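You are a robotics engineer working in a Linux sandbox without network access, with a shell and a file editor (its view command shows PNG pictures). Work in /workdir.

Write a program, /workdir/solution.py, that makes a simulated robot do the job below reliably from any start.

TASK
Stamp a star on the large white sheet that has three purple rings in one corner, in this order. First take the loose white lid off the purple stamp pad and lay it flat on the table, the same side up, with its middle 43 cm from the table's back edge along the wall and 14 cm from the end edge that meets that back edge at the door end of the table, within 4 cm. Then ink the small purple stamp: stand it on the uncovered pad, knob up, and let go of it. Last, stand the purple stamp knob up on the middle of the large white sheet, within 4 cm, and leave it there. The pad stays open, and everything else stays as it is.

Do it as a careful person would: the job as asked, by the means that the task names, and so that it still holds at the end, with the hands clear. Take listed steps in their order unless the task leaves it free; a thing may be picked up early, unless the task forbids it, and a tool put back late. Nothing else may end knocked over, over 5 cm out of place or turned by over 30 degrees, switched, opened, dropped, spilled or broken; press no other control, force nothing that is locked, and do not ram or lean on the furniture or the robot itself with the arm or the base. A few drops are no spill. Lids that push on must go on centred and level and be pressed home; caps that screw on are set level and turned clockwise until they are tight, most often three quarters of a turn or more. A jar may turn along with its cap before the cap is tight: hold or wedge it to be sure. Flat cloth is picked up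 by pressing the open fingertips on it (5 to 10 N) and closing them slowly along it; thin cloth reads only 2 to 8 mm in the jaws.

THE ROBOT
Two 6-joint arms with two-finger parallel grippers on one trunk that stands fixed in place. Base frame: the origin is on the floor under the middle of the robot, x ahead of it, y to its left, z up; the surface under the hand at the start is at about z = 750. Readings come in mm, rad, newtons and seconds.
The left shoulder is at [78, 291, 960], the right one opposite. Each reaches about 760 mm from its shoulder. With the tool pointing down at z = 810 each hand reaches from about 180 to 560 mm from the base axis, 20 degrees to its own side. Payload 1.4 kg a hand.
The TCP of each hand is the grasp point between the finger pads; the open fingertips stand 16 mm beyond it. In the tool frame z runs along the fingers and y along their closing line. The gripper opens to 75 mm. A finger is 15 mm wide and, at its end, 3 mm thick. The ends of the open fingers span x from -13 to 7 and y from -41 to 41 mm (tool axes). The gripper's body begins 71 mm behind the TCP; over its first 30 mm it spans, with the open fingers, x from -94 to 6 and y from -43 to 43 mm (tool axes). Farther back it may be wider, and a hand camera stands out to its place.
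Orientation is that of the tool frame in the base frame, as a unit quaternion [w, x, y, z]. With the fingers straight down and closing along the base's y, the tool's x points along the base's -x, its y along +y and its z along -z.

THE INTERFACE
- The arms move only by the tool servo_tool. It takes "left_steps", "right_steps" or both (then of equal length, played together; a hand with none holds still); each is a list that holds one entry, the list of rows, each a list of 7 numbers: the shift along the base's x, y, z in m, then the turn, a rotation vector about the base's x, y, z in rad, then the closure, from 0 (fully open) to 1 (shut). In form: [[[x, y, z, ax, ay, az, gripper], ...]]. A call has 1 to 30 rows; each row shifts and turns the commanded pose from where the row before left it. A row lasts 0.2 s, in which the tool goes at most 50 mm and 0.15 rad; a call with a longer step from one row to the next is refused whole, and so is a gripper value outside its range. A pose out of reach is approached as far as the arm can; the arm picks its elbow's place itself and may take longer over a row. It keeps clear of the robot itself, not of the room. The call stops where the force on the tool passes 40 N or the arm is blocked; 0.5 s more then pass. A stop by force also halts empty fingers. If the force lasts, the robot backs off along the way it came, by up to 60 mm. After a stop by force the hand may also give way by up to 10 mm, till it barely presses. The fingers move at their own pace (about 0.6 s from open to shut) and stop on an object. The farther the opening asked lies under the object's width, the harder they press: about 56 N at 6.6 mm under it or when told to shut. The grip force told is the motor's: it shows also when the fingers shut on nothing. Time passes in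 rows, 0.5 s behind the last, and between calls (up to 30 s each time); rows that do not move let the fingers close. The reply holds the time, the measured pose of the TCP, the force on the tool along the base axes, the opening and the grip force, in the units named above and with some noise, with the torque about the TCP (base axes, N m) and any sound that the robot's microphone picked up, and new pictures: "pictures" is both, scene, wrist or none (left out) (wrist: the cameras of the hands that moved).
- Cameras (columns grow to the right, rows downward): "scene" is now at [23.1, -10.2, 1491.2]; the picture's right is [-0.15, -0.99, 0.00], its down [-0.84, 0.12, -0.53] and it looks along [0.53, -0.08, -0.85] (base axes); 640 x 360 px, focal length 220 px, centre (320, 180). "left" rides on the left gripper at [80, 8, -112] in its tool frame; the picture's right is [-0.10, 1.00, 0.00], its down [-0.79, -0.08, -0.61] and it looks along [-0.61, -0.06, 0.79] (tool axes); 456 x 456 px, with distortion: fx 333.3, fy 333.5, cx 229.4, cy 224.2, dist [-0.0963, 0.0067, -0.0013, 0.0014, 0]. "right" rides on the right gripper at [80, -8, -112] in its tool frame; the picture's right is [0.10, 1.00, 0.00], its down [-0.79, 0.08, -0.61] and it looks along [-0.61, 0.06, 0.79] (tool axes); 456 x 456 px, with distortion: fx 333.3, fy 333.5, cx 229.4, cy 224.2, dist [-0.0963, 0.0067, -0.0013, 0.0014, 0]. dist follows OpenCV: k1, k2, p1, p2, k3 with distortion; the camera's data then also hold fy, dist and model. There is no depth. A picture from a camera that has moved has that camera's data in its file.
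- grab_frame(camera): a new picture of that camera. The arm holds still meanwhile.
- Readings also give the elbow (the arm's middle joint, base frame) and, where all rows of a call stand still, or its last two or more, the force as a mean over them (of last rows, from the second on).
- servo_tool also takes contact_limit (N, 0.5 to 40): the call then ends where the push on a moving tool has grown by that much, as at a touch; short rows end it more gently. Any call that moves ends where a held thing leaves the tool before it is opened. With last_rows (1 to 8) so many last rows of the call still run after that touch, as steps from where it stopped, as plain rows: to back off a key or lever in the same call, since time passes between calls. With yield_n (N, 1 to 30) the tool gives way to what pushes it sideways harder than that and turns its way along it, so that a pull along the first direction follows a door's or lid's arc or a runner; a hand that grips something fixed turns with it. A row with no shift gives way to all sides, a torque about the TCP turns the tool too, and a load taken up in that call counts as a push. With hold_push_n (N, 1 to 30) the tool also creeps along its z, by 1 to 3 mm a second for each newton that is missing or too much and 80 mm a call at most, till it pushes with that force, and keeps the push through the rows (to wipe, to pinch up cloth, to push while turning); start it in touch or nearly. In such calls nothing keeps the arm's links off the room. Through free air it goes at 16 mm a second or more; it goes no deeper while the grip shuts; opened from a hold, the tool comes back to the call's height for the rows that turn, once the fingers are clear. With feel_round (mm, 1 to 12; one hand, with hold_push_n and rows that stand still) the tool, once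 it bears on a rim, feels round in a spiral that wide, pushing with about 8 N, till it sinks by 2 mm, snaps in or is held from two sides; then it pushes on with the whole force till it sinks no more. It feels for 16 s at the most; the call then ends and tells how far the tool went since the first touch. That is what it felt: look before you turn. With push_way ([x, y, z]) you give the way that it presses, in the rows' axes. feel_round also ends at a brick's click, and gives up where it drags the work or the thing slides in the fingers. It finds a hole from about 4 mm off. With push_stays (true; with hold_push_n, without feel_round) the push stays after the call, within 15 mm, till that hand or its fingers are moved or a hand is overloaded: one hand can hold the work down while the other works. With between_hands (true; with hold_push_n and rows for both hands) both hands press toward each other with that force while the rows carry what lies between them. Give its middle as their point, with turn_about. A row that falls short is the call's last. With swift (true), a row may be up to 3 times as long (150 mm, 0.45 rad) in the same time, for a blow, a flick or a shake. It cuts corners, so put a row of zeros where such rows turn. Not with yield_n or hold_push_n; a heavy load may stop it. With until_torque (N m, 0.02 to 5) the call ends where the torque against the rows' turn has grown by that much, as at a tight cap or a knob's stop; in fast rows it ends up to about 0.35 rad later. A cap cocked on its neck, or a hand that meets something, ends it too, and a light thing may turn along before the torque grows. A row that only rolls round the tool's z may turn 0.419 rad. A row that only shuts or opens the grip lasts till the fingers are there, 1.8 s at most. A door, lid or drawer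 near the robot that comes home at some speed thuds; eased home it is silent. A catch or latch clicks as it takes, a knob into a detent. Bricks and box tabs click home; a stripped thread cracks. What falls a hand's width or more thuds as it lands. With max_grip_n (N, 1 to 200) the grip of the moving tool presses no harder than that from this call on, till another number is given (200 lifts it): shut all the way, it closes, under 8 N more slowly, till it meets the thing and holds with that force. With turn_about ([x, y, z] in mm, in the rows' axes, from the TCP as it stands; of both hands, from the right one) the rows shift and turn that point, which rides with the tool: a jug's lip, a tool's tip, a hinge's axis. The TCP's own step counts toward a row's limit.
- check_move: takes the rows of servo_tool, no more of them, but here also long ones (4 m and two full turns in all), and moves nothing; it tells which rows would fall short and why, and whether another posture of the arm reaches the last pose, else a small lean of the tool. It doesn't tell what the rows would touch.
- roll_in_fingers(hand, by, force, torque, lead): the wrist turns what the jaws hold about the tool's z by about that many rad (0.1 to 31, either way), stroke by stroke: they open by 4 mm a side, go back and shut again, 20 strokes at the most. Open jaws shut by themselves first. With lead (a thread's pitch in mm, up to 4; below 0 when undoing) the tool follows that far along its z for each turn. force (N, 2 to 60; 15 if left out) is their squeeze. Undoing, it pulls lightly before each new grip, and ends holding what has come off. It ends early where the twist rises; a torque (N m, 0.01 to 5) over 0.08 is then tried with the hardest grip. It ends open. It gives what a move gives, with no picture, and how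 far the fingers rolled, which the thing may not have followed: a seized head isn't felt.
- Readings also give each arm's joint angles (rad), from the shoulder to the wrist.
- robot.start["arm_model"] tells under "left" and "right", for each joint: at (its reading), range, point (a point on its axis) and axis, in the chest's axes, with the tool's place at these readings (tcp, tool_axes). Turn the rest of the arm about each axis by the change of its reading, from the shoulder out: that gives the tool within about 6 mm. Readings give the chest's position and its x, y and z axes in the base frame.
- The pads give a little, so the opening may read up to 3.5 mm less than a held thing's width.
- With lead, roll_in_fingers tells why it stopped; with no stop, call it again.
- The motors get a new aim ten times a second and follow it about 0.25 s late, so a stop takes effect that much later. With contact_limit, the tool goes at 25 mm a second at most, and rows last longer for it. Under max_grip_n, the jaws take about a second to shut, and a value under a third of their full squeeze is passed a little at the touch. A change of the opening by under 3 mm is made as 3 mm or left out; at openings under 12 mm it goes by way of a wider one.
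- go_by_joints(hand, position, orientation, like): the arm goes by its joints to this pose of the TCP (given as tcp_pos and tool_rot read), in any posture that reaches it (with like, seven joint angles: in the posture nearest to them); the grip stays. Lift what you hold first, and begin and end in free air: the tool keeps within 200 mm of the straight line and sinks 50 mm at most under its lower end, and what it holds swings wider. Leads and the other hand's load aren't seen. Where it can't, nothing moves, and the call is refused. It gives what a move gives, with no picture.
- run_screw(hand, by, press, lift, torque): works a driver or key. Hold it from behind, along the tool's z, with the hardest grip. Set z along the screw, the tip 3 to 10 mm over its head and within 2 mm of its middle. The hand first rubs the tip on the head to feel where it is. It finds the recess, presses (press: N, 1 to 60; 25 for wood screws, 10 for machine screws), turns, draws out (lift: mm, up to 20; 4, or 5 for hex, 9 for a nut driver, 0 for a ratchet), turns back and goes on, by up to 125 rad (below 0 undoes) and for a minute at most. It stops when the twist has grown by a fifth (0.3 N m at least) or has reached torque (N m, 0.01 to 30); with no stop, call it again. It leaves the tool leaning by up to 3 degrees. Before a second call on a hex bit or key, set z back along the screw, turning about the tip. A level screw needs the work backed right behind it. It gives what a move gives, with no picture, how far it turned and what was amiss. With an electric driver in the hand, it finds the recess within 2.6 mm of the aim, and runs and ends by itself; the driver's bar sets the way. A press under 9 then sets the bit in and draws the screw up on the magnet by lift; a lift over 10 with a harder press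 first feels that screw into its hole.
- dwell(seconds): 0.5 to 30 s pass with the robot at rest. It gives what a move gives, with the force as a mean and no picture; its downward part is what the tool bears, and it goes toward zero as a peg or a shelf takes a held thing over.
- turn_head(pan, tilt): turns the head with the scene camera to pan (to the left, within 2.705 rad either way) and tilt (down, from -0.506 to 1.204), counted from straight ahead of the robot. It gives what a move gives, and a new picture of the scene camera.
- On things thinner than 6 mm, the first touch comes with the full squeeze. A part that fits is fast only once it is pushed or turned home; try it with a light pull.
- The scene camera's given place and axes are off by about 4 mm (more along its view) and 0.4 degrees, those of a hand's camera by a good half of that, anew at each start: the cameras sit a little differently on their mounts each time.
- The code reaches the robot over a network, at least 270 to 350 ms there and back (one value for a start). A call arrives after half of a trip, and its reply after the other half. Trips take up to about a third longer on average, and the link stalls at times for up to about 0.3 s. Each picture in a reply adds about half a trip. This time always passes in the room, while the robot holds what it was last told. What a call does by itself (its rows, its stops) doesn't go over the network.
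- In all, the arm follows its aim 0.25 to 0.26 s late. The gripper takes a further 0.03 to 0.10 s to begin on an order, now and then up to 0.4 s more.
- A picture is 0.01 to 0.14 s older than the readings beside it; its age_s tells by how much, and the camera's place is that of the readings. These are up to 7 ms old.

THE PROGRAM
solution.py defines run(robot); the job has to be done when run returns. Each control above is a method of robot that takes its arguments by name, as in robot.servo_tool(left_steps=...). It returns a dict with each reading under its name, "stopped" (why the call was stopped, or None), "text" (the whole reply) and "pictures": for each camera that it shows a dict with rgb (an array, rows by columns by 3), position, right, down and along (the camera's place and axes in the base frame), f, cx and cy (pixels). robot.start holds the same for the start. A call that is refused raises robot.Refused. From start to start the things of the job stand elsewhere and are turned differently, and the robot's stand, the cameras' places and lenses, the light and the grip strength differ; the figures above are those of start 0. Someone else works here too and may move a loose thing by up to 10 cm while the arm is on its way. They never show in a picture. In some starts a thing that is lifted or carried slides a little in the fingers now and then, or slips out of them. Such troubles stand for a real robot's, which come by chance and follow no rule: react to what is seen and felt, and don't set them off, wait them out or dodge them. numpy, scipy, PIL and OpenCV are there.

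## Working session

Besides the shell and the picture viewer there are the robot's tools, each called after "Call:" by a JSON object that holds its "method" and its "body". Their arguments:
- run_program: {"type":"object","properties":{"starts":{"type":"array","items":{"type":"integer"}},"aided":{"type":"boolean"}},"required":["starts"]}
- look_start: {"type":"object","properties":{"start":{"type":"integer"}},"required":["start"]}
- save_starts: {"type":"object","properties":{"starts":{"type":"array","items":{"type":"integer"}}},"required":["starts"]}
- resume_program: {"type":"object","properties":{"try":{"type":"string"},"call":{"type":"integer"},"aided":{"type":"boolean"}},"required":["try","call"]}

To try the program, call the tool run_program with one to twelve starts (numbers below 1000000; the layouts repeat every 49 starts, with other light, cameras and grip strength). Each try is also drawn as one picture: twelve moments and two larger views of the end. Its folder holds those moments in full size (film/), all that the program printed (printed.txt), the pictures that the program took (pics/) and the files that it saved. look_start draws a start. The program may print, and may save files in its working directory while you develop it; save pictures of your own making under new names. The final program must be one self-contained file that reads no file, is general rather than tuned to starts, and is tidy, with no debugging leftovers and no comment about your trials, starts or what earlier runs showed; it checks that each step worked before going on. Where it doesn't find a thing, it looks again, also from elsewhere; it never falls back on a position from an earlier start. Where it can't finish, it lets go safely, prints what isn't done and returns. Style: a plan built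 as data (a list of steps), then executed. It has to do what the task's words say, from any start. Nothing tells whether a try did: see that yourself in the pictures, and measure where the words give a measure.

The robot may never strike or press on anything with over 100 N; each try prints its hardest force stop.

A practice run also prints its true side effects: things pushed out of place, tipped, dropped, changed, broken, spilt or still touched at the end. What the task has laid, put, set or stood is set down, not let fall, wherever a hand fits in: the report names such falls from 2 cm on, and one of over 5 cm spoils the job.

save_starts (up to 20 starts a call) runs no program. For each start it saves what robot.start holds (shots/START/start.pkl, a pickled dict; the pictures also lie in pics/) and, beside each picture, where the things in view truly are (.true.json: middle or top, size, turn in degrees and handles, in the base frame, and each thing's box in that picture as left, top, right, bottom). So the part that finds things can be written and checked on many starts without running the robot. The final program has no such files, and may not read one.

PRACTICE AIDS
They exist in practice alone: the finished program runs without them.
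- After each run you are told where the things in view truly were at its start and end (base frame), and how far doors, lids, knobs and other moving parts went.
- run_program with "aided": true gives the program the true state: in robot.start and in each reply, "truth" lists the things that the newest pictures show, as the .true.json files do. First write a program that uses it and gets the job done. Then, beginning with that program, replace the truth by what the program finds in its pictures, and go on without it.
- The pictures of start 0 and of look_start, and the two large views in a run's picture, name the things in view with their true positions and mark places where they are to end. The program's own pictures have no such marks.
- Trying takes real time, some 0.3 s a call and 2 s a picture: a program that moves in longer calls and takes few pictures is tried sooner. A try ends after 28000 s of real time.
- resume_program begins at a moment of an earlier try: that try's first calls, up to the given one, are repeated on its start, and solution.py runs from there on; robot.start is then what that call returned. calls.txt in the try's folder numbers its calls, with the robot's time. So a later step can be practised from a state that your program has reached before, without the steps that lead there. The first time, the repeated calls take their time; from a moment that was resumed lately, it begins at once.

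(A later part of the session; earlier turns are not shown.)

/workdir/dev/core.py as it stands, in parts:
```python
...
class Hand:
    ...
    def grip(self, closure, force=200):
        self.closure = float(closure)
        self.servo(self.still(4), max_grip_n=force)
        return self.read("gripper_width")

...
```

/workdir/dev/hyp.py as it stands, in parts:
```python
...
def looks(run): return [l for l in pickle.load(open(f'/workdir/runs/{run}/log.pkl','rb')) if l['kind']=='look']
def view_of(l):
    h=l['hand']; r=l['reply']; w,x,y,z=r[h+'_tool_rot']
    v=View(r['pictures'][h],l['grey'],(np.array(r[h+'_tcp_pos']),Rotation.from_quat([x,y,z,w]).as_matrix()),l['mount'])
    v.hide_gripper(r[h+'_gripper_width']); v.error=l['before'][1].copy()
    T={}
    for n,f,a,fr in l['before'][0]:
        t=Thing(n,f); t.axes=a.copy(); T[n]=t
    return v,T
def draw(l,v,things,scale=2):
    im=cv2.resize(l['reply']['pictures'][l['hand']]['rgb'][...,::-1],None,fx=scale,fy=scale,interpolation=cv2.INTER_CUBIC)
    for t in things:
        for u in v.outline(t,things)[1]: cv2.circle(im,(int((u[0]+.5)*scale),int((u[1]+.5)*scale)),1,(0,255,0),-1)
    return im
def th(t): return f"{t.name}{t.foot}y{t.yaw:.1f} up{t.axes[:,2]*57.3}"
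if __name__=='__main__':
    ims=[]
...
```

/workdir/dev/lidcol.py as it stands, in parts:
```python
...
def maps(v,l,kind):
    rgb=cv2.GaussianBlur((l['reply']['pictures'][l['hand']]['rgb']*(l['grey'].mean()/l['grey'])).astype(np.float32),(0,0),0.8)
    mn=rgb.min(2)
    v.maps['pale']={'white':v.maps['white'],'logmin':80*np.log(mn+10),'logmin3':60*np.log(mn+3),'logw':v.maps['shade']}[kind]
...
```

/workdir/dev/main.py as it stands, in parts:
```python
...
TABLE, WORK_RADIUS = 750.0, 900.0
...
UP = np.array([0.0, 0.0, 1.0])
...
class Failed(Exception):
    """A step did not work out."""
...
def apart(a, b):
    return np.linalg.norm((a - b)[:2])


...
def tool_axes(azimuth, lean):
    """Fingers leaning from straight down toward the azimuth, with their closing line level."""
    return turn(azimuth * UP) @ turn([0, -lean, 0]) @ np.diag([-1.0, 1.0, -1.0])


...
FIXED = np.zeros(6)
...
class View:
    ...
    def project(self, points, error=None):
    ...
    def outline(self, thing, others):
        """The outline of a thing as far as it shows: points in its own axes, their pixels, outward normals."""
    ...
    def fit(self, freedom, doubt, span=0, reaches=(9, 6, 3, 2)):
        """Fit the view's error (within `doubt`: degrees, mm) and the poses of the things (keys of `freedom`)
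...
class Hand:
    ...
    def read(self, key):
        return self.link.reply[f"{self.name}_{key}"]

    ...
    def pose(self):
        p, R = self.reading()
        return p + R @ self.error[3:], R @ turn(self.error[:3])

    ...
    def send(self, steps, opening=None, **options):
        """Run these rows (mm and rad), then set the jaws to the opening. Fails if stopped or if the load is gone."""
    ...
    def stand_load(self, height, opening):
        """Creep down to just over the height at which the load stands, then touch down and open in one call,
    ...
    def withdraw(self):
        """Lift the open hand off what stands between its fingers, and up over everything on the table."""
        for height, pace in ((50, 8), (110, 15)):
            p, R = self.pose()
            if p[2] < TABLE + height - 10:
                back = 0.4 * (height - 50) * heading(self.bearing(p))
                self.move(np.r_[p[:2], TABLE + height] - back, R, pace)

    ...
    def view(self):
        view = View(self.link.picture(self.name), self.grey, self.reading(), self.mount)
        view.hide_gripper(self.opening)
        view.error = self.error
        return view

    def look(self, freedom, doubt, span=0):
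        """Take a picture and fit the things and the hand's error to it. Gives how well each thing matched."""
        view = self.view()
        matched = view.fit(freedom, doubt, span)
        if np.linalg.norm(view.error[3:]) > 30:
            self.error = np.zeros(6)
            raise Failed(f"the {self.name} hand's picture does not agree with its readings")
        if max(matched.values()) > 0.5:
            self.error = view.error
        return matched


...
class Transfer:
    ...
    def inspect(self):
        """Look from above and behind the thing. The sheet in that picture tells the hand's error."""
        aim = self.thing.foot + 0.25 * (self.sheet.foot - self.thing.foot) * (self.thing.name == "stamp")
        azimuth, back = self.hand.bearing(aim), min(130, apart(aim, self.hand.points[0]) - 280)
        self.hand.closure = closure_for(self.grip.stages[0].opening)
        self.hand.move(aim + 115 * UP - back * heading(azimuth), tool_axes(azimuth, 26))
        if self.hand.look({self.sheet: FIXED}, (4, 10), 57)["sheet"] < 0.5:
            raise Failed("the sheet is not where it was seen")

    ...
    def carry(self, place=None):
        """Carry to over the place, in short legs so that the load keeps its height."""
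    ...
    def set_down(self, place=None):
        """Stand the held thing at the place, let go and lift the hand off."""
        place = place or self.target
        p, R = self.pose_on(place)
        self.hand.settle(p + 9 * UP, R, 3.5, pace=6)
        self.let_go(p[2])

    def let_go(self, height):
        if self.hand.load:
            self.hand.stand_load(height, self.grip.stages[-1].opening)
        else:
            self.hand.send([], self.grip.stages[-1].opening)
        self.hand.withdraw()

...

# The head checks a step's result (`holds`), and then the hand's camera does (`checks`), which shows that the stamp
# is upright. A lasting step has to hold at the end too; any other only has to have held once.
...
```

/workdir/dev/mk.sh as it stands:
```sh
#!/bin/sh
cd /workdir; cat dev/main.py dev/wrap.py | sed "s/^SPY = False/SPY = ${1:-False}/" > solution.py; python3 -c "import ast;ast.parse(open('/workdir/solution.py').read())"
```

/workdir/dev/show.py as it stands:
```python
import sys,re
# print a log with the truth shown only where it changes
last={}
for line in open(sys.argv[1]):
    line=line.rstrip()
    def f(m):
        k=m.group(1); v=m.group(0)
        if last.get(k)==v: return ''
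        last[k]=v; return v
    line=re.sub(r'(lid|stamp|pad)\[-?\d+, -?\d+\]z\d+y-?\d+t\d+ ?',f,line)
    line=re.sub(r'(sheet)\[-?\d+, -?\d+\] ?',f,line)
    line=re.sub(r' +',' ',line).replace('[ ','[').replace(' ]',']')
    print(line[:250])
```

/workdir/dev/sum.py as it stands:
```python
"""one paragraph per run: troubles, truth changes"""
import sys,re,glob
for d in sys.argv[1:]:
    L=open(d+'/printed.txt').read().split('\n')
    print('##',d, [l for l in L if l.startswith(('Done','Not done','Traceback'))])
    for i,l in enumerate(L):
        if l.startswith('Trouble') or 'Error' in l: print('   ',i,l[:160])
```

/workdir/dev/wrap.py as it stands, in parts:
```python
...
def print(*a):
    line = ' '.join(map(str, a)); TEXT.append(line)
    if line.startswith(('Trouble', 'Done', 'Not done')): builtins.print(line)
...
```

```bash
cd /workdir/dev; cat > /tmp/v.py <<'E'
import sys; sys.path.insert(0,'/workdir/dev')
from hyp import *
ims=[];maps=[]
for a in sys.argv[1:]:
    run,n=a.split('#'); l=next(l for l in looks(run) if l['n']==int(n))
    v,T=view_of(l); b=l['before']; fr={n:f for n,_,_,f in b[0]}
    c=v.project(T['stamp'].foot+10*UP); u0=v.outline(T['stamp'],[T['stamp']])[1]
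    m=v.fit({T[n]:fr[n] for n in T},b[2],b[3]); print(a,m)
    im=draw(l,v,T.values(),3); x,y=(np.clip(c,60,395)*3).astype(int)
    for u in u0: cv2.circle(im,(int((u[0]+.5)*3),int((u[1]+.5)*3)),1,(0,0,255),-1)
    li=cv2.resize(np.clip(v.maps['lilac']*2.5,0,255).astype(np.uint8),None,fx=3,fy=3)
    ims.append(np.vstack([im[y-150:y+150,x-170:x+170],cv2.cvtColor(li[y-150:y+150,x-170:x+170],cv2.COLOR_GRAY2BGR)]))
cv2.imwrite('/tmp/h.png',np.hstack(ims))
E
python3 /tmp/v.py 015_start8#71 015_start8#76 015_start8#77 015_start8#84; grep -h "LOOK.*stamp.*pad\[.*q" ../runs/015*/printed.txt | sed 's/.*stamp\[[^]]*\]y[^q]*\(q[0-9.]*\) pad.*|.*/\1/' | tr '\n' ' '
```

```text
015_start8#71 {'sheet': np.float64(1.0), 'stamp': np.float64(0.8085106382978723), 'pad': np.float64(0.9753086419753086)}
015_start8#76 {'sheet': np.float64(1.0), 'stamp': np.float64(0.4166666666666667), 'pad': np.float64(1.0)}
015_start8#77 {'stamp': np.float64(0.45)}
015_start8#84 {'sheet': np.float64(1.0), 'stamp': np.float64(1.0), 'pad': np.float64(1.0)}
q1.00 q0.95 q0.92 q0.90 q1.00 q0.92 q1.00 q0.90 q1.00 q1.00 q0.96 q0.90 q0.87 q0.83 q0.99 q0.93 q0.81 q0.42 q1.00 q0.90 q0.87 q0.98 q0.83 q0.89 q0.88 
```

View /tmp/h.png

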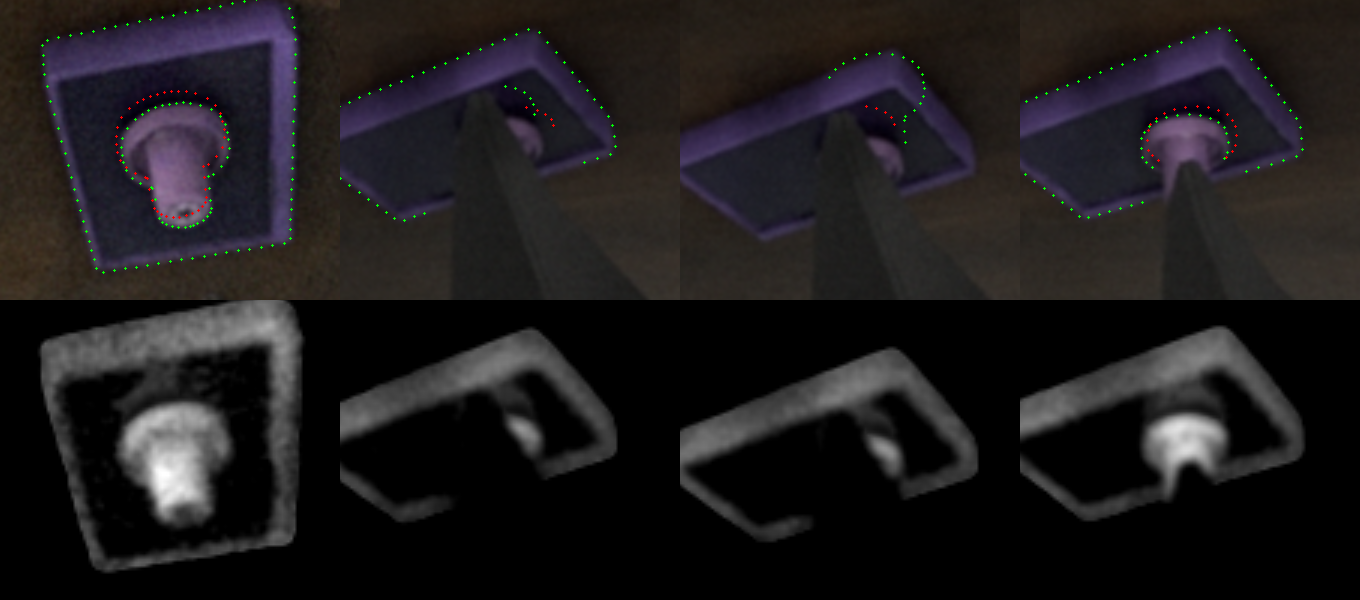

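```bash
cd /workdir; for r in 013_start2 013_start11; do echo $r; python3 dev/show.py runs/$r/printed.txt | grep -A3 "== take" | cut -c1-170 | sed -n '16,20p'; done; grep -n "== take" runs/013_start2/printed.txt
```

```text
013_start2
== take right 48
 #111 t252.0 r d[0. 0. 0.] at[676.1 -157.5 770.] F[-3.7 -1.2 1.5] w12.2 g21.1 el1.10 cam790 stamp[677, -155]z750y15t1 
 #112 t254.6 r d[4. 0.9 35.5] at[674.9 -158.2 784.9] F[1. 0.6 -2.7] w12.2 g20.6 el1.10 cam805 stamp[676, -155]z764y16t1 
 #113 t256.8 r d[1.2 0.7 7.1] at[676.7 -157.4 791.6] F[1.8 0.3 -3.3] w12.2 g21.7 el1.08 cam812 stamp[677, -155]z771y16t1 
--
013_start11
== take right 54
 #111 t248.0 r d[0. 0. 0.] at[720.8 -117.6 784.3] F[-7.2 -1.6 1.6] w11.5 g23.8 el0.88 cam780 stamp[715, -121]z750y129t1 
 #112 t250.5 r d[0.9 0.3 30.3] at[718.7 -118.3 795.5] F[5.2 1.8 -2.9] w11.5 g23.2 el0.88 cam793 stamp[712, -122]z760y129t2 sheet[720, -40]
 #113 t252.9 r d[2.1 0.7 10.8] at[720.7 -117.9 808.1] F[5.6 1.9 -2.7] w11.5 g23.4 el0.87 cam804 stamp[714, -121]z773y129t1 
17:== take left 28
56:== take left 44
98:== take right 48
138:== take right 48
175:== take right 46
```

```bash
cd /workdir; python3 - <<'E'
s=open('dev/main.py').read()
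def rep(a,b,n=1):
    global s
    assert s.count(a)==n,(a,s.count(a))
    s=s.replace(a,b)
rep('''        """Look from above and behind the thing. The sheet in that picture tells the hand's error."""''',
'''        """Look at the thing from above, with the fingers leaning clear of it. The sheet tells the hand's error."""''')
rep("min(130, apart(aim","min(110, apart(aim")
rep("tool_axes(azimuth, 26))","tool_axes(azimuth, 16 + back / 6))")
a=s.index('        self.let_go(p[2])'); b=s.index("# The head checks a step's result")
s=s[:a]+'''        self.hand.stand_load(p[2], self.grip.stages[-1].opening)
        self.hand.withdraw()

    def abandon(self):
        """Put back what is held, or else set it down where it is, and leave the jaws open."""
        opening = self.grip.stages[-1].opening
        if self.hand.load:
            with suppress(Failed):
                self.carry(self.origin)
                self.set_down(self.origin)
        if self.hand.load:
            with suppress(Failed):
                self.hand.stand_load(TABLE - (self.hand.pose()[1] @ self.hold)[2], opening)
        self.hand.load = None
        if self.hand.opening < opening - 3:
            self.hand.send([], opening)


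'''+s[b:]
open('dev/main.py','w').write(s)
E
sed -i "s#printed.txt#log.txt#" dev/sum.py; sh dev/mk.sh True
```

```text
(no output)
```

Call:
{"method": "run_program", "body": {"starts": [13,14,16,17,18,19,20,22,23,24], "aided": true}}

```text
start 13: the program ran to its end; ended at 227 s after 95 calls; force stops 0; side effects: none; picture: runs/016_start13/film.png
truly, at the start (base frame, mm): stamp pad lid middle [602.0, 84.0, 758.0], turned -19.0 degrees; door end table area top [357.0, 166.0, 750.0], turned -45.0 degrees; star stamp middle [558.0, -70.0, 763.0], turned -179.0 degrees; stamp pad middle [603.0, 85.0, 757.0], turned -19.0 degrees; stamped sheet middle [681.0, -154.0, 750.0], its own corners [[501.0, -184.0, 750.0], [649.0, -333.0, 750.0], [860.0, -124.0, 750.0], [712.0, 25.0, 750.0]], 100% lying open
truly, at the end (base frame, mm): stamp pad lid middle [359.0, 162.0, 756.0], turned -45.0 degrees; door end table area top [357.0, 166.0, 750.0], turned -45.0 degrees; star stamp middle [681.0, -155.0, 764.0], turned 173.0 degrees; stamp pad middle [601.0, 86.0, 757.0], turned -18.0 degrees; stamped sheet middle [681.0, -154.0, 750.0], its own corners [[501.0, -184.0, 750.0], [649.0, -333.0, 750.0], [860.0, -124.0, 750.0], [712.0, 25.0, 750.0]], 100% lying open
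Done.

start 14: the program ran to its end; ended at 307 s after 129 calls; force stops 0; side effects: none; picture: runs/016_start14/film.png
truly, at the start (base frame, mm): stamp pad lid middle [638.0, 119.0, 758.0], turned -19.0 degrees; door end table area top [392.0, 202.0, 750.0], turned -45.0 degrees; star stamp middle [608.0, 4.0, 763.0], turned 142.0 degrees; stamp pad middle [638.0, 120.0, 757.0], turned -19.0 degrees; stamped sheet middle [716.0, -119.0, 750.0], its own corners [[537.0, -149.0, 750.0], [684.0, -298.0, 750.0], [895.0, -89.0, 750.0], [748.0, 60.0, 750.0]], 100% lying open
truly, at the end (base frame, mm): stamp pad lid middle [395.0, 204.0, 756.0], turned -42.0 degrees; door end table area top [392.0, 202.0, 750.0], turned -45.0 degrees; star stamp middle [713.0, -121.0, 764.0], turned 129.0 degrees; stamp pad middle [636.0, 121.0, 757.0], turned -18.0 degrees; stamped sheet middle [716.0, -118.0, 750.0], its own corners [[537.0, -148.0, 750.0], [685.0, -297.0, 750.0], [896.0, -88.0, 750.0], [748.0, 61.0, 750.0]], 100% lying open
Trouble at 'lay the lid on the table': the lid slipped out of the fingers
Trouble at 'lay the lid on the table': the lid is not where it was seen
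Done.

start 16: the program ran to its end; ended at 253 s after 106 calls; force stops 0; side effects: none; picture: runs/016_start16/film.png
truly, at the start (base frame, mm): stamp pad lid middle [638.0, 119.0, 758.0], turned -19.0 degrees; door end table area top [392.0, 202.0, 750.0], turned -45.0 degrees; star stamp middle [614.0, -28.0, 763.0], turned -29.0 degrees; stamp pad middle [638.0, 120.0, 757.0], turned -19.0 degrees; stamped sheet middle [716.0, -119.0, 750.0], its own corners [[537.0, -149.0, 750.0], [684.0, -298.0, 750.0], [895.0, -89.0, 750.0], [748.0, 60.0, 750.0]], 100% lying open
truly, at the end (base frame, mm): stamp pad lid middle [397.0, 188.0, 756.0], turned -46.0 degrees; door end table area top [392.0, 202.0, 750.0], turned -45.0 degrees; star stamp middle [714.0, -122.0, 764.0], turned -34.0 degrees; stamp pad middle [633.0, 123.0, 757.0], turned -19.0 degrees; stamped sheet middle [716.0, -119.0, 750.0], its own corners [[537.0, -149.0, 750.0], [684.0, -298.0, 750.0], [895.0, -89.0, 750.0], [748.0, 60.0, 750.0]], 100% lying open
Trouble at 'stand the stamp on the pad': the stamp is not where it was seen
Done.

start 17: the program ran to its end; ended at 233 s after 100 calls; force stops 0; side effects: none; picture: runs/016_start17/film.png
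truly, at the start (base frame, mm): stamp pad lid middle [602.0, 84.0, 758.0], turned -19.0 degrees; door end table area top [357.0, 166.0, 750.0], turned -45.0 degrees; star stamp middle [572.0, -86.0, 763.0], turned 56.0 degrees; stamp pad middle [603.0, 85.0, 757.0], turned -19.0 degrees; stamped sheet middle [681.0, -154.0, 750.0], its own corners [[501.0, -184.0, 750.0], [649.0, -333.0, 750.0], [860.0, -124.0, 750.0], [712.0, 25.0, 750.0]], 100% lying open
truly, at the end (base frame, mm): stamp pad lid middle [360.0, 168.0, 756.0], turned -44.0 degrees; door end table area top [357.0, 166.0, 750.0], turned -45.0 degrees; star stamp middle [675.0, -156.0, 764.0], turned 52.0 degrees; stamp pad middle [601.0, 85.0, 757.0], turned -18.0 degrees; stamped sheet middle [681.0, -154.0, 750.0], its own corners [[501.0, -184.0, 750.0], [649.0, -333.0, 750.0], [860.0, -125.0, 750.0], [712.0, 25.0, 750.0]], 100% lying open
Done.

start 18: the program ran to its end; ended at 232 s after 96 calls; force stops 0; side effects: none; picture: runs/016_start18/film.png
truly, at the start (base frame, mm): stamp pad lid middle [638.0, 119.0, 758.0], turned -19.0 degrees; door end table area top [392.0, 202.0, 750.0], turned -45.0 degrees; star stamp middle [587.0, -52.0, 763.0], turned -170.0 degrees; stamp pad middle [638.0, 120.0, 757.0], turned -19.0 degrees; stamped sheet middle [716.0, -119.0, 750.0], its own corners [[537.0, -149.0, 750.0], [684.0, -298.0, 750.0], [895.0, -89.0, 750.0], [748.0, 60.0, 750.0]], 100% lying open
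truly, at the end (base frame, mm): stamp pad lid middle [396.0, 188.0, 756.0], turned -45.0 degrees; door end table area top [392.0, 202.0, 750.0], turned -45.0 degrees; star stamp middle [713.0, -125.0, 764.0], turned 168.0 degrees; stamp pad middle [639.0, 118.0, 757.0], turned -18.0 degrees; stamped sheet middle [716.0, -119.0, 750.0], its own corners [[537.0, -149.0, 750.0], [685.0, -298.0, 750.0], [896.0, -90.0, 750.0], [748.0, 60.0, 750.0]], 100% lying open
Done.

start 19: the program ran to its end; ended at 242 s after 99 calls; force stops 0; side effects: none; picture: runs/016_start19/film.png
truly, at the start (base frame, mm): stamp pad lid middle [602.0, 84.0, 758.0], turned -19.0 degrees; door end table area top [357.0, 166.0, 750.0], turned -45.0 degrees; star stamp middle [602.0, -28.0, 763.0], turned 57.0 degrees; stamp pad middle [603.0, 85.0, 757.0], turned -19.0 degrees; stamped sheet middle [681.0, -154.0, 750.0], its own corners [[501.0, -184.0, 750.0], [649.0, -333.0, 750.0], [860.0, -124.0, 750.0], [712.0, 25.0, 750.0]], 100% lying open
truly, at the end (base frame, mm): stamp pad lid middle [365.0, 183.0, 756.0], turned -45.0 degrees; door end table area top [357.0, 166.0, 750.0], turned -45.0 degrees; star stamp middle [675.0, -154.0, 764.0], turned 35.0 degrees; stamp pad middle [599.0, 87.0, 757.0], turned -19.0 degrees; stamped sheet middle [681.0, -154.0, 750.0], its own corners [[501.0, -184.0, 750.0], [649.0, -333.0, 750.0], [860.0, -124.0, 750.0], [712.0, 25.0, 750.0]], 100% lying open
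Done.

start 20: the program ran to its end; ended at 232 s after 100 calls; force stops 0; side effects: none; picture: runs/016_start20/film.png
truly, at the start (base frame, mm): stamp pad lid middle [638.0, 48.0, 758.0], turned -19.0 degrees; door end table area top [392.0, 131.0, 750.0], turned -45.0 degrees; star stamp middle [598.0, -25.0, 763.0], turned 54.0 degrees; stamp pad middle [638.0, 50.0, 757.0], turned -19.0 degrees; stamped sheet middle [716.0, -190.0, 750.0], its own corners [[537.0, -219.0, 750.0], [684.0, -369.0, 750.0], [895.0, -160.0, 750.0], [748.0, -11.0, 750.0]], 100% lying open
truly, at the end (base frame, mm): stamp pad lid middle [393.0, 115.0, 756.0], turned -44.0 degrees; door end table area top [392.0, 131.0, 750.0], turned -45.0 degrees; star stamp middle [713.0, -189.0, 764.0], turned 37.0 degrees; stamp pad middle [637.0, 51.0, 757.0], turned -19.0 degrees; stamped sheet middle [716.0, -190.0, 750.0], its own corners [[537.0, -219.0, 750.0], [684.0, -369.0, 750.0], [895.0, -160.0, 750.0], [748.0, -11.0, 750.0]], 100% lying open
Done.

start 22: the program ran to its end; ended at 228 s after 95 calls; force stops 0; side effects: none; picture: runs/016_start22/film.png
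truly, at the start (base frame, mm): stamp pad lid middle [602.0, 84.0, 758.0], turned -19.0 degrees; door end table area top [357.0, 166.0, 750.0], turned -45.0 degrees; star stamp middle [618.0, -42.0, 763.0], turned 149.0 degrees; stamp pad middle [603.0, 85.0, 757.0], turned -19.0 degrees; stamped sheet middle [681.0, -154.0, 750.0], its own corners [[501.0, -184.0, 750.0], [649.0, -333.0, 750.0], [860.0, -124.0, 750.0], [712.0, 25.0, 750.0]], 100% lying open
truly, at the end (base frame, mm): stamp pad lid middle [364.0, 172.0, 756.0], turned -44.0 degrees; door end table area top [357.0, 166.0, 750.0], turned -45.0 degrees; star stamp middle [678.0, -155.0, 764.0], turned 139.0 degrees; stamp pad middle [602.0, 85.0, 757.0], turned -17.0 degrees; stamped sheet middle [681.0, -154.0, 750.0], its own corners [[501.0, -183.0, 750.0], [649.0, -333.0, 750.0], [860.0, -124.0, 750.0], [713.0, 25.0, 750.0]], 100% lying open
Done.

start 23: the program ran to its end; ended at 308 s after 126 calls; force stops 0; side effects: none; picture: runs/016_start23/film.png
truly, at the start (base frame, mm): stamp pad lid middle [638.0, 48.0, 758.0], turned -19.0 degrees; door end table area top [392.0, 131.0, 750.0], turned -45.0 degrees; star stamp middle [586.0, -91.0, 763.0], turned -160.0 degrees; stamp pad middle [638.0, 50.0, 757.0], turned -19.0 degrees; stamped sheet middle [716.0, -190.0, 750.0], its own corners [[537.0, -219.0, 750.0], [684.0, -369.0, 750.0], [895.0, -160.0, 750.0], [748.0, -11.0, 750.0]], 100% lying open
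truly, at the end (base frame, mm): stamp pad lid middle [396.0, 129.0, 756.0], turned -43.0 degrees; door end table area top [392.0, 131.0, 750.0], turned -45.0 degrees; star stamp middle [713.0, -188.0, 764.0], turned -167.0 degrees; stamp pad middle [635.0, 50.0, 757.0], turned -18.0 degrees; stamped sheet middle [716.0, -190.0, 750.0], its own corners [[537.0, -219.0, 750.0], [684.0, -369.0, 750.0], [895.0, -160.0, 750.0], [748.0, -11.0, 750.0]], 100% lying open
Trouble at 'stand the stamp on the pad': the left hand's picture does not agree with its readings
Trouble at 'stand the stamp on the pad': the left hand's picture does not agree with its readings
Done.

start 24: the program ran to its end; ended at 214 s after 87 calls; force stops 0; side effects: none; picture: runs/016_start24/film.png
truly, at the start (base frame, mm): stamp pad lid middle [638.0, 119.0, 758.0], turned -19.0 degrees; door end table area top [392.0, 202.0, 750.0], turned -45.0 degrees; star stamp middle [577.0, 0.0, 763.0], turned 29.0 degrees; stamp pad middle [638.0, 121.0, 757.0], turned -19.0 degrees; stamped sheet middle [716.0, -119.0, 750.0], its own corners [[537.0, -149.0, 750.0], [684.0, -298.0, 750.0], [895.0, -89.0, 750.0], [748.0, 60.0, 750.0]], 100% lying open
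truly, at the end (base frame, mm): stamp pad lid middle [393.0, 205.0, 756.0], turned -46.0 degrees; door end table area top [392.0, 202.0, 750.0], turned -45.0 degrees; star stamp middle [708.0, -117.0, 764.0], turned 19.0 degrees; stamp pad middle [636.0, 121.0, 757.0], turned -18.0 degrees; stamped sheet middle [717.0, -119.0, 750.0], its own corners [[537.0, -149.0, 750.0], [685.0, -298.0, 750.0], [896.0, -89.0, 750.0], [748.0, 60.0, 750.0]], 100% lying open
Done.
```

```bash
cd /workdir; python3 dev/show.py runs/016_start23/log.txt | grep -B9 -A1 "^Trouble" | cut -c1-175; echo; python3 dev/show.py runs/016_start14/log.txt | grep -B6 -A3 "^Trouble" | cut -c1-175
```

```text
SURVEY #37 sheet[729. -183.1 750.]y44.8t0 lid[407.2 134.7 750.]y-43.1t0 pad[649.1 56.3 750.]y-18.8t0 stamp[595.8 -84.1 750.]y0.0t0 goal [407.1 128.9 750.] | 
== inspect left None
 #38 t94.0 l d[282. -562.5 -140.5] at[527.9 -51. 886.] F[-5.6 4.5 -0.2] w51.0 g0.1 el1.13 cam921 
LOOK #39 l err[0.4 4.1 -3.7 8.4 23.5 10.7] tcp[542.9 -32.5 873.1] sh1.00 | 
== sight left None
LOOK #40 l err[0.4 4. -3.7 8.5 23.2 11.2] tcp[543. -32.9 872.6] sh1.00 stamp[600. -86.4 750.]y0.2t0q0.88 | 
== approach left None
 #41 t98.5 l d[51.6 -51.3 -45.4] at[576.9 -101.2 840.2] F[-6.1 5.6 0.5] w51.0 g0.1 el0.94 cam852 
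LOOK #42 l err[0.6 4.2 -3.4 13.1 24.6 12.3] tcp[576.9 -101.2 840.2] sh1.00 stamp[600.2 -86. 750.]y0.8t0q0.87 | 
Trouble at 'stand the stamp on the pad': the left hand's picture does not agree with its readings
 #43 t101.8 l d[-17.3 13.4 32.9] at[560.3 -89.1 858.3] F[6.8 -5.2 -1.1] w51.0 g0.1 el1.13 cam869 
--
SURVEY #46 sheet[726.9 -180.5 750.]y44.7t0 lid[405.2 137.5 750.]y-43.1t0 pad[647.9 58.2 750.]y-17.4t0 stamp[593.1 -81.1 750.]y0.0t0 goal [407.1 128.9 750.] | 
== inspect left None
 #47 t117.5 l d[305.2 -560.9 -142.5] at[539.2 -40.4 874.] F[-3.4 2.8 0.1] w51.0 g0.2 el0.97 cam918 
LOOK #48 l err[0.3 4.1 -3.7 8.6 24.5 8.] tcp[551.3 -19. 862.5] sh1.00 | 
== sight left None
LOOK #49 l err[0.4 4.1 -3.7 8.6 24.8 8.4] tcp[551.7 -18.9 862.1] sh1.00 stamp[598.2 -83.4 750.]y0.6t0q0.94 | 
== approach left None
 #50 t122.0 l d[40.5 -60.8 -36.7] at[577.1 -99.4 836.2] F[-8.7 7.8 0.6] w51.0 g0.0 el0.87 cam852 
LOOK #51 l err[0.6 4.2 -3.4 15. 25.5 9.6] tcp[577.1 -99.4 836.2] sh1.00 stamp[598.3 -83.3 750.]y0.6t0q0.79 | 
Trouble at 'stand the stamp on the pad': the left hand's picture does not agree with its readings
 #52 t125.5 l d[-18.7 14.5 33.8] at[559.1 -86.5 856.3] F[7.7 -5.9 -0.6] w51.0 g0.1 el1.07 cam873 

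== check_pad_stayed left 28
LOOK #19 l err[-0.6 -2.9 0.1 6.5 1.8 -7.2] tcp[586.4 136.5 790.4] sh0.89 pad[630.8 125.9 750.]y-17.9t0q0.96 lid[631.6 123.8 771.9]y-18.1t0q0.89 | lid[638, 119]z772y-18t0 
== carry left 28
 #20 t44.5 l d[-57.3 26.3 -0.1] at[539. 157.9 791.1] F[6.6 -2.7 -1.5] w64.6 g8.7 el1.46 cam859 lid[581, 137]z777y-25t0 
 #21 t47.8 l d[-58.5 24.9 -0.9] at[493.5 176.9 793.9] F[-5. 0.8 0.2] w37.2 g0.1 el1.76 cam861 lid[572, 130]z750y-22t8 sheet[716, -119] stopped in row 6 (left hand): the held t
 #22 t50.4 l d[0. 0. 0.] at[493.6 176.3 793.8] F[-1.4 0.2 -0.1] w74.7 g0.1 el1.76 cam860 sheet[716, -119]
Trouble at 'lay the lid on the table': the lid slipped out of the fingers
 #23 t53.3 l d[-24.2 6.8 65.3] at[470.6 182.9 855.1] F[3.7 -0.7 -1.7] w74.7 g0.0 el1.79 cam922 
 #24 t58.1 l d[-235.4 340.4 137.4] at[234.8 520.7 998.] F[-2.2 -3.6 -2.4] w74.7 g0.1 el1.49 cam1113 
SURVEY #26 sheet[710.6 -114.1 750.]y44.8t0 lid[573.8 136.1 752.3]y-19.0t0 stamp[599. 9.7 750.]y0.0t0 pad[573.8 136.1 750.]y-19.0t0 goal [391.7 207.7 750.] | 
--
== sight left None
LOOK #30 l err[-0.7 -2.9 0.6 3.3 -0.4 -9.9] tcp[467.8 168.7 875.8] sh0.99 lid[573. 131.3 757.7]y-22.8t1q0.84 | 
== approach left None
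 #31 t73.2 l d[58.5 -19.9 -56.7] at[538. 146. 814.6] F[-7.4 3.2 0.2] w74.7 g0.0 el1.43 cam881 lid[528, 42]z750y-24t0 
LOOK #32 l err[-0.6 -2.9 0.4 5. 0.3 -8.5] tcp[530.1 148.2 820.1] sh0.98 lid[578.9 132.8 758.1]y-22.6t2q0.02 | 
LOOK #33 l err[-0.6 -2.9 0.4 5. 0.3 -8.5] tcp[530.1 148.2 820.1] lid[555.3 155.6 751.6]y-25.1t8q0.37 | 
Trouble at 'lay the lid on the table': the lid is not where it was seen
 #34 t77.3 l d[-23. 7.4 47.6] at[516.9 152.4 854.4] F[6.4 -1.7 -0.7] w74.7 g0.0 el1.50 cam921 
 #35 t82.0 l d[-283.2 372.3 136.9] at[231.7 522.2 995.9] F[-2.5 -4.4 -2.4] w74.7 g0.0 el1.50 cam1111 
SURVEY #37 sheet[714. -111.4 750.]y44.8t0 lid[525.7 50.4 750.]y-23.4t0 pad[634.3 130.6 750.]y-20.1t0 stamp[603.3 12.4 750.]y0.0t0 goal [391.7 207.7 750.] | 
```

```bash
cd /workdir/dev; cat > cap.py <<'E'
from hyp import *
import glob
cv2.setNumThreads(1)
def job(run):
    out=[]; rng=np.random.default_rng(int(run.split('start')[1]))
    for l in looks(run):
        b=l['before']
        if len(b[0])!=1 or b[0][0][0]!='sheet' or b[3]!=57: continue
        v,T=view_of(l); S={T['sheet']:FIXED}; e00=v.error.copy()
        q=v.fit(S,b[2],b[3])['sheet']; good=v.error.copy(); n=len(v.outline(T['sheet'],[])[0])
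        res=[]
        for k in range(3):
            e0=good+rng.normal(size=6)*np.repeat([3,12],3); row=[]
            for spans in ((57,),(105,),(105,30)):
                v.error=e0.copy()
                for sp in spans: m=v.fit(S,(4,10),sp)['sheet']
                row.append((m,np.linalg.norm((v.error-good)[3:])))
            res.append(row)
        out.append((run,l['n'],q,n,good,res))
    return out
if __name__=='__main__':
    from multiprocessing import Pool
    A=sum(Pool(2).map(job,[d.split('/')[-1] for d in sorted(glob.glob('/workdir/runs/016*'))]),[])
    R=np.array([r for a in A for r in a[5]])
    print(R.shape,'min q',np.sort([a[2] for a in A])[:6],'min n',np.sort([a[3] for a in A])[:8])
    print('err norms',np.sort([np.linalg.norm(a[4][3:]) for a in A])[-12:], np.sort([np.linalg.norm(a[4][:3]) for a in A])[-12:])
    for k in range(3):
        m,d=R[:,k].T
        print(k,'good',np.mean((m>0.8)&(d<8)).round(2),'meh',np.mean((m>0.8)&(d>=8)).round(2),'half',np.mean((m>0.5)&(m<=0.8)).round(2),'rejected',np.mean(m<=0.5).round(2))
E
OMP_NUM_THREADS=1 python3 cap.py
```

```text
(165, 3, 2) min q [1. 1. 1. 1. 1. 1.] min n [68 71 73 73 73 74 75 76]
err norms [15.1 15.1 15.4 15.5 15.9 16.8 17.2 19.9 23.9 25.3 27.1 27.2] [3.8 3.8 3.9 4.9 5.3 5.5 5.5 5.5 5.6 5.8 6.4 6.4]
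0 good 0.81 meh 0.15 half 0.04 rejected 0.01
1 good 0.82 meh 0.14 half 0.03 rejected 0.01
2 good 0.87 meh 0.12 half 0.01 rejected 0.0
```

```bash
cd /workdir; python3 - <<'E'
s=open('dev/main.py').read()
def rep(a,b,n=1):
    global s
    assert s.count(a)==n,(a,s.count(a))
    s=s.replace(a,b)
rep('''        if np.linalg.norm(view.error[3:]) > 30:
            self.error = np.zeros(6)
            raise Failed(f"the {self.name} hand's picture does not agree with its readings")
''','')
rep('''        if self.hand.look({self.sheet: FIXED}, (4, 10), 57)["sheet"] < 0.5:
''','''        self.hand.look({self.sheet: FIXED}, (4, 10), 105)
        if self.hand.look({self.sheet: FIXED}, (4, 10), 30)["sheet"] < 0.6:
            self.hand.error = np.zeros(6)
''')
open('dev/main.py','w').write(s)
E
sh dev/mk.sh True
```

```text
(no output)
```

Call:
{"method": "run_program", "body": {"starts": [25,26,27,28,29,30,31,32,33,34], "aided": true}}

```text
start 25: the program ran to its end; ended at 274 s after 114 calls; force stops 0; side effects: none; picture: runs/017_start25/film.png
truly, at the start (base frame, mm): stamp pad lid middle [602.0, 84.0, 758.0], turned -19.0 degrees; door end table area top [357.0, 166.0, 750.0], turned -45.0 degrees; star stamp middle [574.0, -62.0, 763.0], turned -111.0 degrees; stamp pad middle [603.0, 85.0, 757.0], turned -19.0 degrees; stamped sheet middle [681.0, -154.0, 750.0], its own corners [[501.0, -184.0, 750.0], [649.0, -333.0, 750.0], [860.0, -124.0, 750.0], [712.0, 25.0, 750.0]], 100% lying open
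truly, at the end (base frame, mm): stamp pad lid middle [362.0, 164.0, 756.0], turned -46.0 degrees; door end table area top [357.0, 166.0, 750.0], turned -45.0 degrees; star stamp middle [679.0, -156.0, 764.0], turned -122.0 degrees; stamp pad middle [600.0, 87.0, 757.0], turned -19.0 degrees; stamped sheet middle [681.0, -154.0, 750.0], its own corners [[501.0, -184.0, 750.0], [649.0, -333.0, 750.0], [860.0, -124.0, 750.0], [712.0, 25.0, 750.0]], 100% lying open
Trouble at 'stand the stamp on the pad': the stamp is not where it was seen
Done.

start 26: the program ran to its end; ended at 303 s after 134 calls; force stops 0; side effects: none; picture: runs/017_start26/film.png
truly, at the start (base frame, mm): stamp pad lid middle [602.0, 84.0, 758.0], turned -19.0 degrees; door end table area top [357.0, 166.0, 750.0], turned -45.0 degrees; star stamp middle [517.0, -37.0, 763.0], turned -17.0 degrees; stamp pad middle [603.0, 85.0, 757.0], turned -19.0 degrees; stamped sheet middle [681.0, -154.0, 750.0], its own corners [[501.0, -184.0, 750.0], [649.0, -333.0, 750.0], [860.0, -124.0, 750.0], [712.0, 25.0, 750.0]], 100% lying open
truly, at the end (base frame, mm): stamp pad lid middle [359.0, 161.0, 756.0], turned -45.0 degrees; door end table area top [357.0, 166.0, 750.0], turned -45.0 degrees; star stamp middle [673.0, -156.0, 764.0], turned -28.0 degrees; stamp pad middle [601.0, 86.0, 757.0], turned -17.0 degrees; stamped sheet middle [681.0, -154.0, 750.0], its own corners [[501.0, -184.0, 750.0], [649.0, -333.0, 750.0], [860.0, -124.0, 750.0], [712.0, 25.0, 750.0]], 100% lying open
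Trouble at 'lay the lid on the table': the lid slipped out of the fingers
Trouble at 'lay the lid on the table': the lid slipped out of the fingers
Done.

start 27: the program ran to its end; ended at 282 s after 122 calls; force stops 0; side effects: none; picture: runs/017_start27/film.png
truly, at the start (base frame, mm): stamp pad lid middle [638.0, 48.0, 758.0], turned -19.0 degrees; door end table area top [392.0, 131.0, 750.0], turned -45.0 degrees; star stamp middle [581.0, -78.0, 763.0], turned 163.0 degrees; stamp pad middle [638.0, 50.0, 757.0], turned -19.0 degrees; stamped sheet middle [716.0, -190.0, 750.0], its own corners [[537.0, -219.0, 750.0], [684.0, -369.0, 750.0], [895.0, -160.0, 750.0], [748.0, -11.0, 750.0]], 100% lying open
truly, at the end (base frame, mm): stamp pad lid middle [397.0, 126.0, 756.0], turned -46.0 degrees; door end table area top [392.0, 131.0, 750.0], turned -45.0 degrees; star stamp middle [707.0, -190.0, 764.0], turned 148.0 degrees; stamp pad middle [636.0, 49.0, 757.0], turned -18.0 degrees; stamped sheet middle [716.0, -190.0, 750.0], its own corners [[537.0, -219.0, 750.0], [684.0, -369.0, 750.0], [895.0, -160.0, 750.0], [748.0, -11.0, 750.0]], 100% lying open
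Done.

start 28: the program ran to its end; ended at 284 s after 121 calls; force stops 0; side effects: none; picture: runs/017_start28/film.png
truly, at the start (base frame, mm): stamp pad lid middle [602.0, 84.0, 758.0], turned -19.0 degrees; door end table area top [357.0, 166.0, 750.0], turned -45.0 degrees; star stamp middle [535.0, -20.0, 763.0], turned -172.0 degrees; stamp pad middle [603.0, 85.0, 757.0], turned -19.0 degrees; stamped sheet middle [681.0, -154.0, 750.0], its own corners [[501.0, -184.0, 750.0], [649.0, -333.0, 750.0], [860.0, -124.0, 750.0], [712.0, 25.0, 750.0]], 100% lying open
truly, at the end (base frame, mm): stamp pad lid middle [363.0, 167.0, 756.0], turned -40.0 degrees; door end table area top [357.0, 166.0, 750.0], turned -45.0 degrees; star stamp middle [674.0, -154.0, 764.0], turned -175.0 degrees; stamp pad middle [598.0, 88.0, 757.0], turned -19.0 degrees; stamped sheet middle [681.0, -154.0, 750.0], its own corners [[501.0, -184.0, 750.0], [649.0, -333.0, 750.0], [860.0, -124.0, 750.0], [712.0, 25.0, 750.0]], 100% lying open
Trouble at 'stand the stamp on the pad': the stamp is not where it was seen
Trouble at 'stand the stamp on the sheet': the right hand does not get to the stamp
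Done.

start 29: the program ran to its end; ended at 236 s after 107 calls; force stops 0; side effects: none; picture: runs/017_start29/film.png
truly, at the start (base frame, mm): stamp pad lid middle [602.0, 84.0, 758.0], turned -19.0 degrees; door end table area top [357.0, 166.0, 750.0], turned -45.0 degrees; star stamp middle [547.0, -66.0, 763.0], turned 118.0 degrees; stamp pad middle [603.0, 85.0, 757.0], turned -19.0 degrees; stamped sheet middle [681.0, -154.0, 750.0], its own corners [[501.0, -184.0, 750.0], [649.0, -333.0, 750.0], [860.0, -124.0, 750.0], [712.0, 25.0, 750.0]], 100% lying open
truly, at the end (base frame, mm): stamp pad lid middle [370.0, 179.0, 756.0], turned -46.0 degrees; door end table area top [357.0, 166.0, 750.0], turned -45.0 degrees; star stamp middle [673.0, -156.0, 764.0], turned 111.0 degrees; stamp pad middle [602.0, 87.0, 757.0], turned -19.0 degrees; stamped sheet middle [681.0, -154.0, 750.0], its own corners [[501.0, -184.0, 750.0], [649.0, -333.0, 750.0], [860.0, -124.0, 750.0], [712.0, 25.0, 750.0]], 100% lying open
Done.

start 30: the program ran to its end; ended at 252 s after 111 calls; force stops 0; side effects: none; picture: runs/017_start30/film.png
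truly, at the start (base frame, mm): stamp pad lid middle [602.0, 84.0, 758.0], turned -19.0 degrees; door end table area top [357.0, 166.0, 750.0], turned -45.0 degrees; star stamp middle [545.0, -30.0, 763.0], turned -136.0 degrees; stamp pad middle [603.0, 85.0, 757.0], turned -19.0 degrees; stamped sheet middle [681.0, -154.0, 750.0], its own corners [[501.0, -184.0, 750.0], [649.0, -333.0, 750.0], [860.0, -124.0, 750.0], [712.0, 25.0, 750.0]], 100% lying open
truly, at the end (base frame, mm): stamp pad lid middle [352.0, 150.0, 756.0], turned -44.0 degrees; door end table area top [357.0, 166.0, 750.0], turned -45.0 degrees; star stamp middle [677.0, -157.0, 764.0], turned -176.0 degrees; stamp pad middle [601.0, 85.0, 757.0], turned -18.0 degrees; stamped sheet middle [681.0, -154.0, 750.0], its own corners [[501.0, -184.0, 750.0], [649.0, -333.0, 750.0], [860.0, -124.0, 750.0], [712.0, 25.0, 750.0]], 100% lying open
Trouble at 'stand the stamp on the pad': the stamp is not where it was seen
Done.

start 31: the program ran to its end; ended at 228 s after 93 calls; force stops 0; side effects: none; picture: runs/017_start31/film.png
truly, at the start (base frame, mm): stamp pad lid middle [602.0, 84.0, 758.0], turned -19.0 degrees; door end table area top [357.0, 166.0, 750.0], turned -45.0 degrees; star stamp middle [559.0, -16.0, 763.0], turned 100.0 degrees; stamp pad middle [603.0, 85.0, 757.0], turned -19.0 degrees; stamped sheet middle [681.0, -154.0, 750.0], its own corners [[501.0, -184.0, 750.0], [649.0, -333.0, 750.0], [860.0, -124.0, 750.0], [712.0, 25.0, 750.0]], 100% lying open
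truly, at the end (base frame, mm): stamp pad lid middle [366.0, 170.0, 756.0], turned -39.0 degrees; door end table area top [357.0, 166.0, 750.0], turned -45.0 degrees; star stamp middle [673.0, -159.0, 764.0], turned 87.0 degrees; stamp pad middle [600.0, 86.0, 757.0], turned -18.0 degrees; stamped sheet middle [681.0, -154.0, 750.0], its own corners [[501.0, -184.0, 750.0], [649.0, -333.0, 750.0], [860.0, -124.0, 750.0], [713.0, 25.0, 750.0]], 100% lying open
Done.

start 32: the program ran to its end; ended at 250 s after 111 calls; force stops 0; side effects: none; picture: runs/017_start32/film.png
truly, at the start (base frame, mm): stamp pad lid middle [602.0, 84.0, 758.0], turned -19.0 degrees; door end table area top [357.0, 166.0, 750.0], turned -45.0 degrees; star stamp middle [541.0, -4.0, 763.0], turned -85.0 degrees; stamp pad middle [603.0, 85.0, 757.0], turned -19.0 degrees; stamped sheet middle [681.0, -154.0, 750.0], its own corners [[501.0, -184.0, 750.0], [649.0, -333.0, 750.0], [860.0, -124.0, 750.0], [712.0, 25.0, 750.0]], 100% lying open
truly, at the end (base frame, mm): stamp pad lid middle [364.0, 161.0, 756.0], turned -44.0 degrees; door end table area top [357.0, 166.0, 750.0], turned -45.0 degrees; star stamp middle [678.0, -157.0, 764.0], turned -91.0 degrees; stamp pad middle [600.0, 86.0, 757.0], turned -18.0 degrees; stamped sheet middle [681.0, -154.0, 750.0], its own corners [[501.0, -184.0, 750.0], [649.0, -333.0, 750.0], [860.0, -125.0, 750.0], [713.0, 25.0, 750.0]], 100% lying open
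Trouble at 'stand the stamp on the pad': the stamp is not where it was seen
Done.

start 33: the program ran to its end; ended at 305 s after 129 calls; force stops 0; side effects: none; picture: runs/017_start33/film.png
truly, at the start (base frame, mm): stamp pad lid middle [602.0, 84.0, 758.0], turned -19.0 degrees; door end table area top [357.0, 166.0, 750.0], turned -45.0 degrees; star stamp middle [594.0, -61.0, 763.0], turned 135.0 degrees; stamp pad middle [603.0, 85.0, 757.0], turned -19.0 degrees; stamped sheet middle [681.0, -154.0, 750.0], its own corners [[501.0, -184.0, 750.0], [649.0, -333.0, 750.0], [860.0, -124.0, 750.0], [712.0, 25.0, 750.0]], 100% lying open
truly, at the end (base frame, mm): stamp pad lid middle [354.0, 157.0, 756.0], turned -43.0 degrees; door end table area top [357.0, 166.0, 750.0], turned -45.0 degrees; star stamp middle [671.0, -158.0, 764.0], turned 118.0 degrees; stamp pad middle [601.0, 85.0, 757.0], turned -18.0 degrees; stamped sheet middle [681.0, -154.0, 750.0], its own corners [[501.0, -184.0, 750.0], [649.0, -333.0, 750.0], [860.0, -124.0, 750.0], [712.0, 25.0, 750.0]], 100% lying open
Trouble at 'stand the stamp on the pad': the pad is not where it was seen
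Done.

start 34: the program ran to its end; ended at 249 s after 107 calls; force stops 0; side effects: none; picture: runs/017_start34/film.png
truly, at the start (base frame, mm): stamp pad lid middle [638.0, 119.0, 758.0], turned -19.0 degrees; door end table area top [392.0, 202.0, 750.0], turned -45.0 degrees; star stamp middle [655.0, 3.0, 763.0], turned 114.0 degrees; stamp pad middle [638.0, 120.0, 757.0], turned -19.0 degrees; stamped sheet middle [716.0, -119.0, 750.0], its own corners [[537.0, -149.0, 750.0], [684.0, -298.0, 750.0], [895.0, -89.0, 750.0], [748.0, 60.0, 750.0]], 100% lying open
truly, at the end (base frame, mm): stamp pad lid middle [402.0, 206.0, 756.0], turned -46.0 degrees; door end table area top [392.0, 202.0, 750.0], turned -45.0 degrees; star stamp middle [710.0, -119.0, 764.0], turned 100.0 degrees; stamp pad middle [635.0, 121.0, 757.0], turned -18.0 degrees; stamped sheet middle [716.0, -118.0, 750.0], its own corners [[537.0, -148.0, 750.0], [685.0, -297.0, 750.0], [896.0, -88.0, 750.0], [748.0, 61.0, 750.0]], 100% lying open
Done.
```

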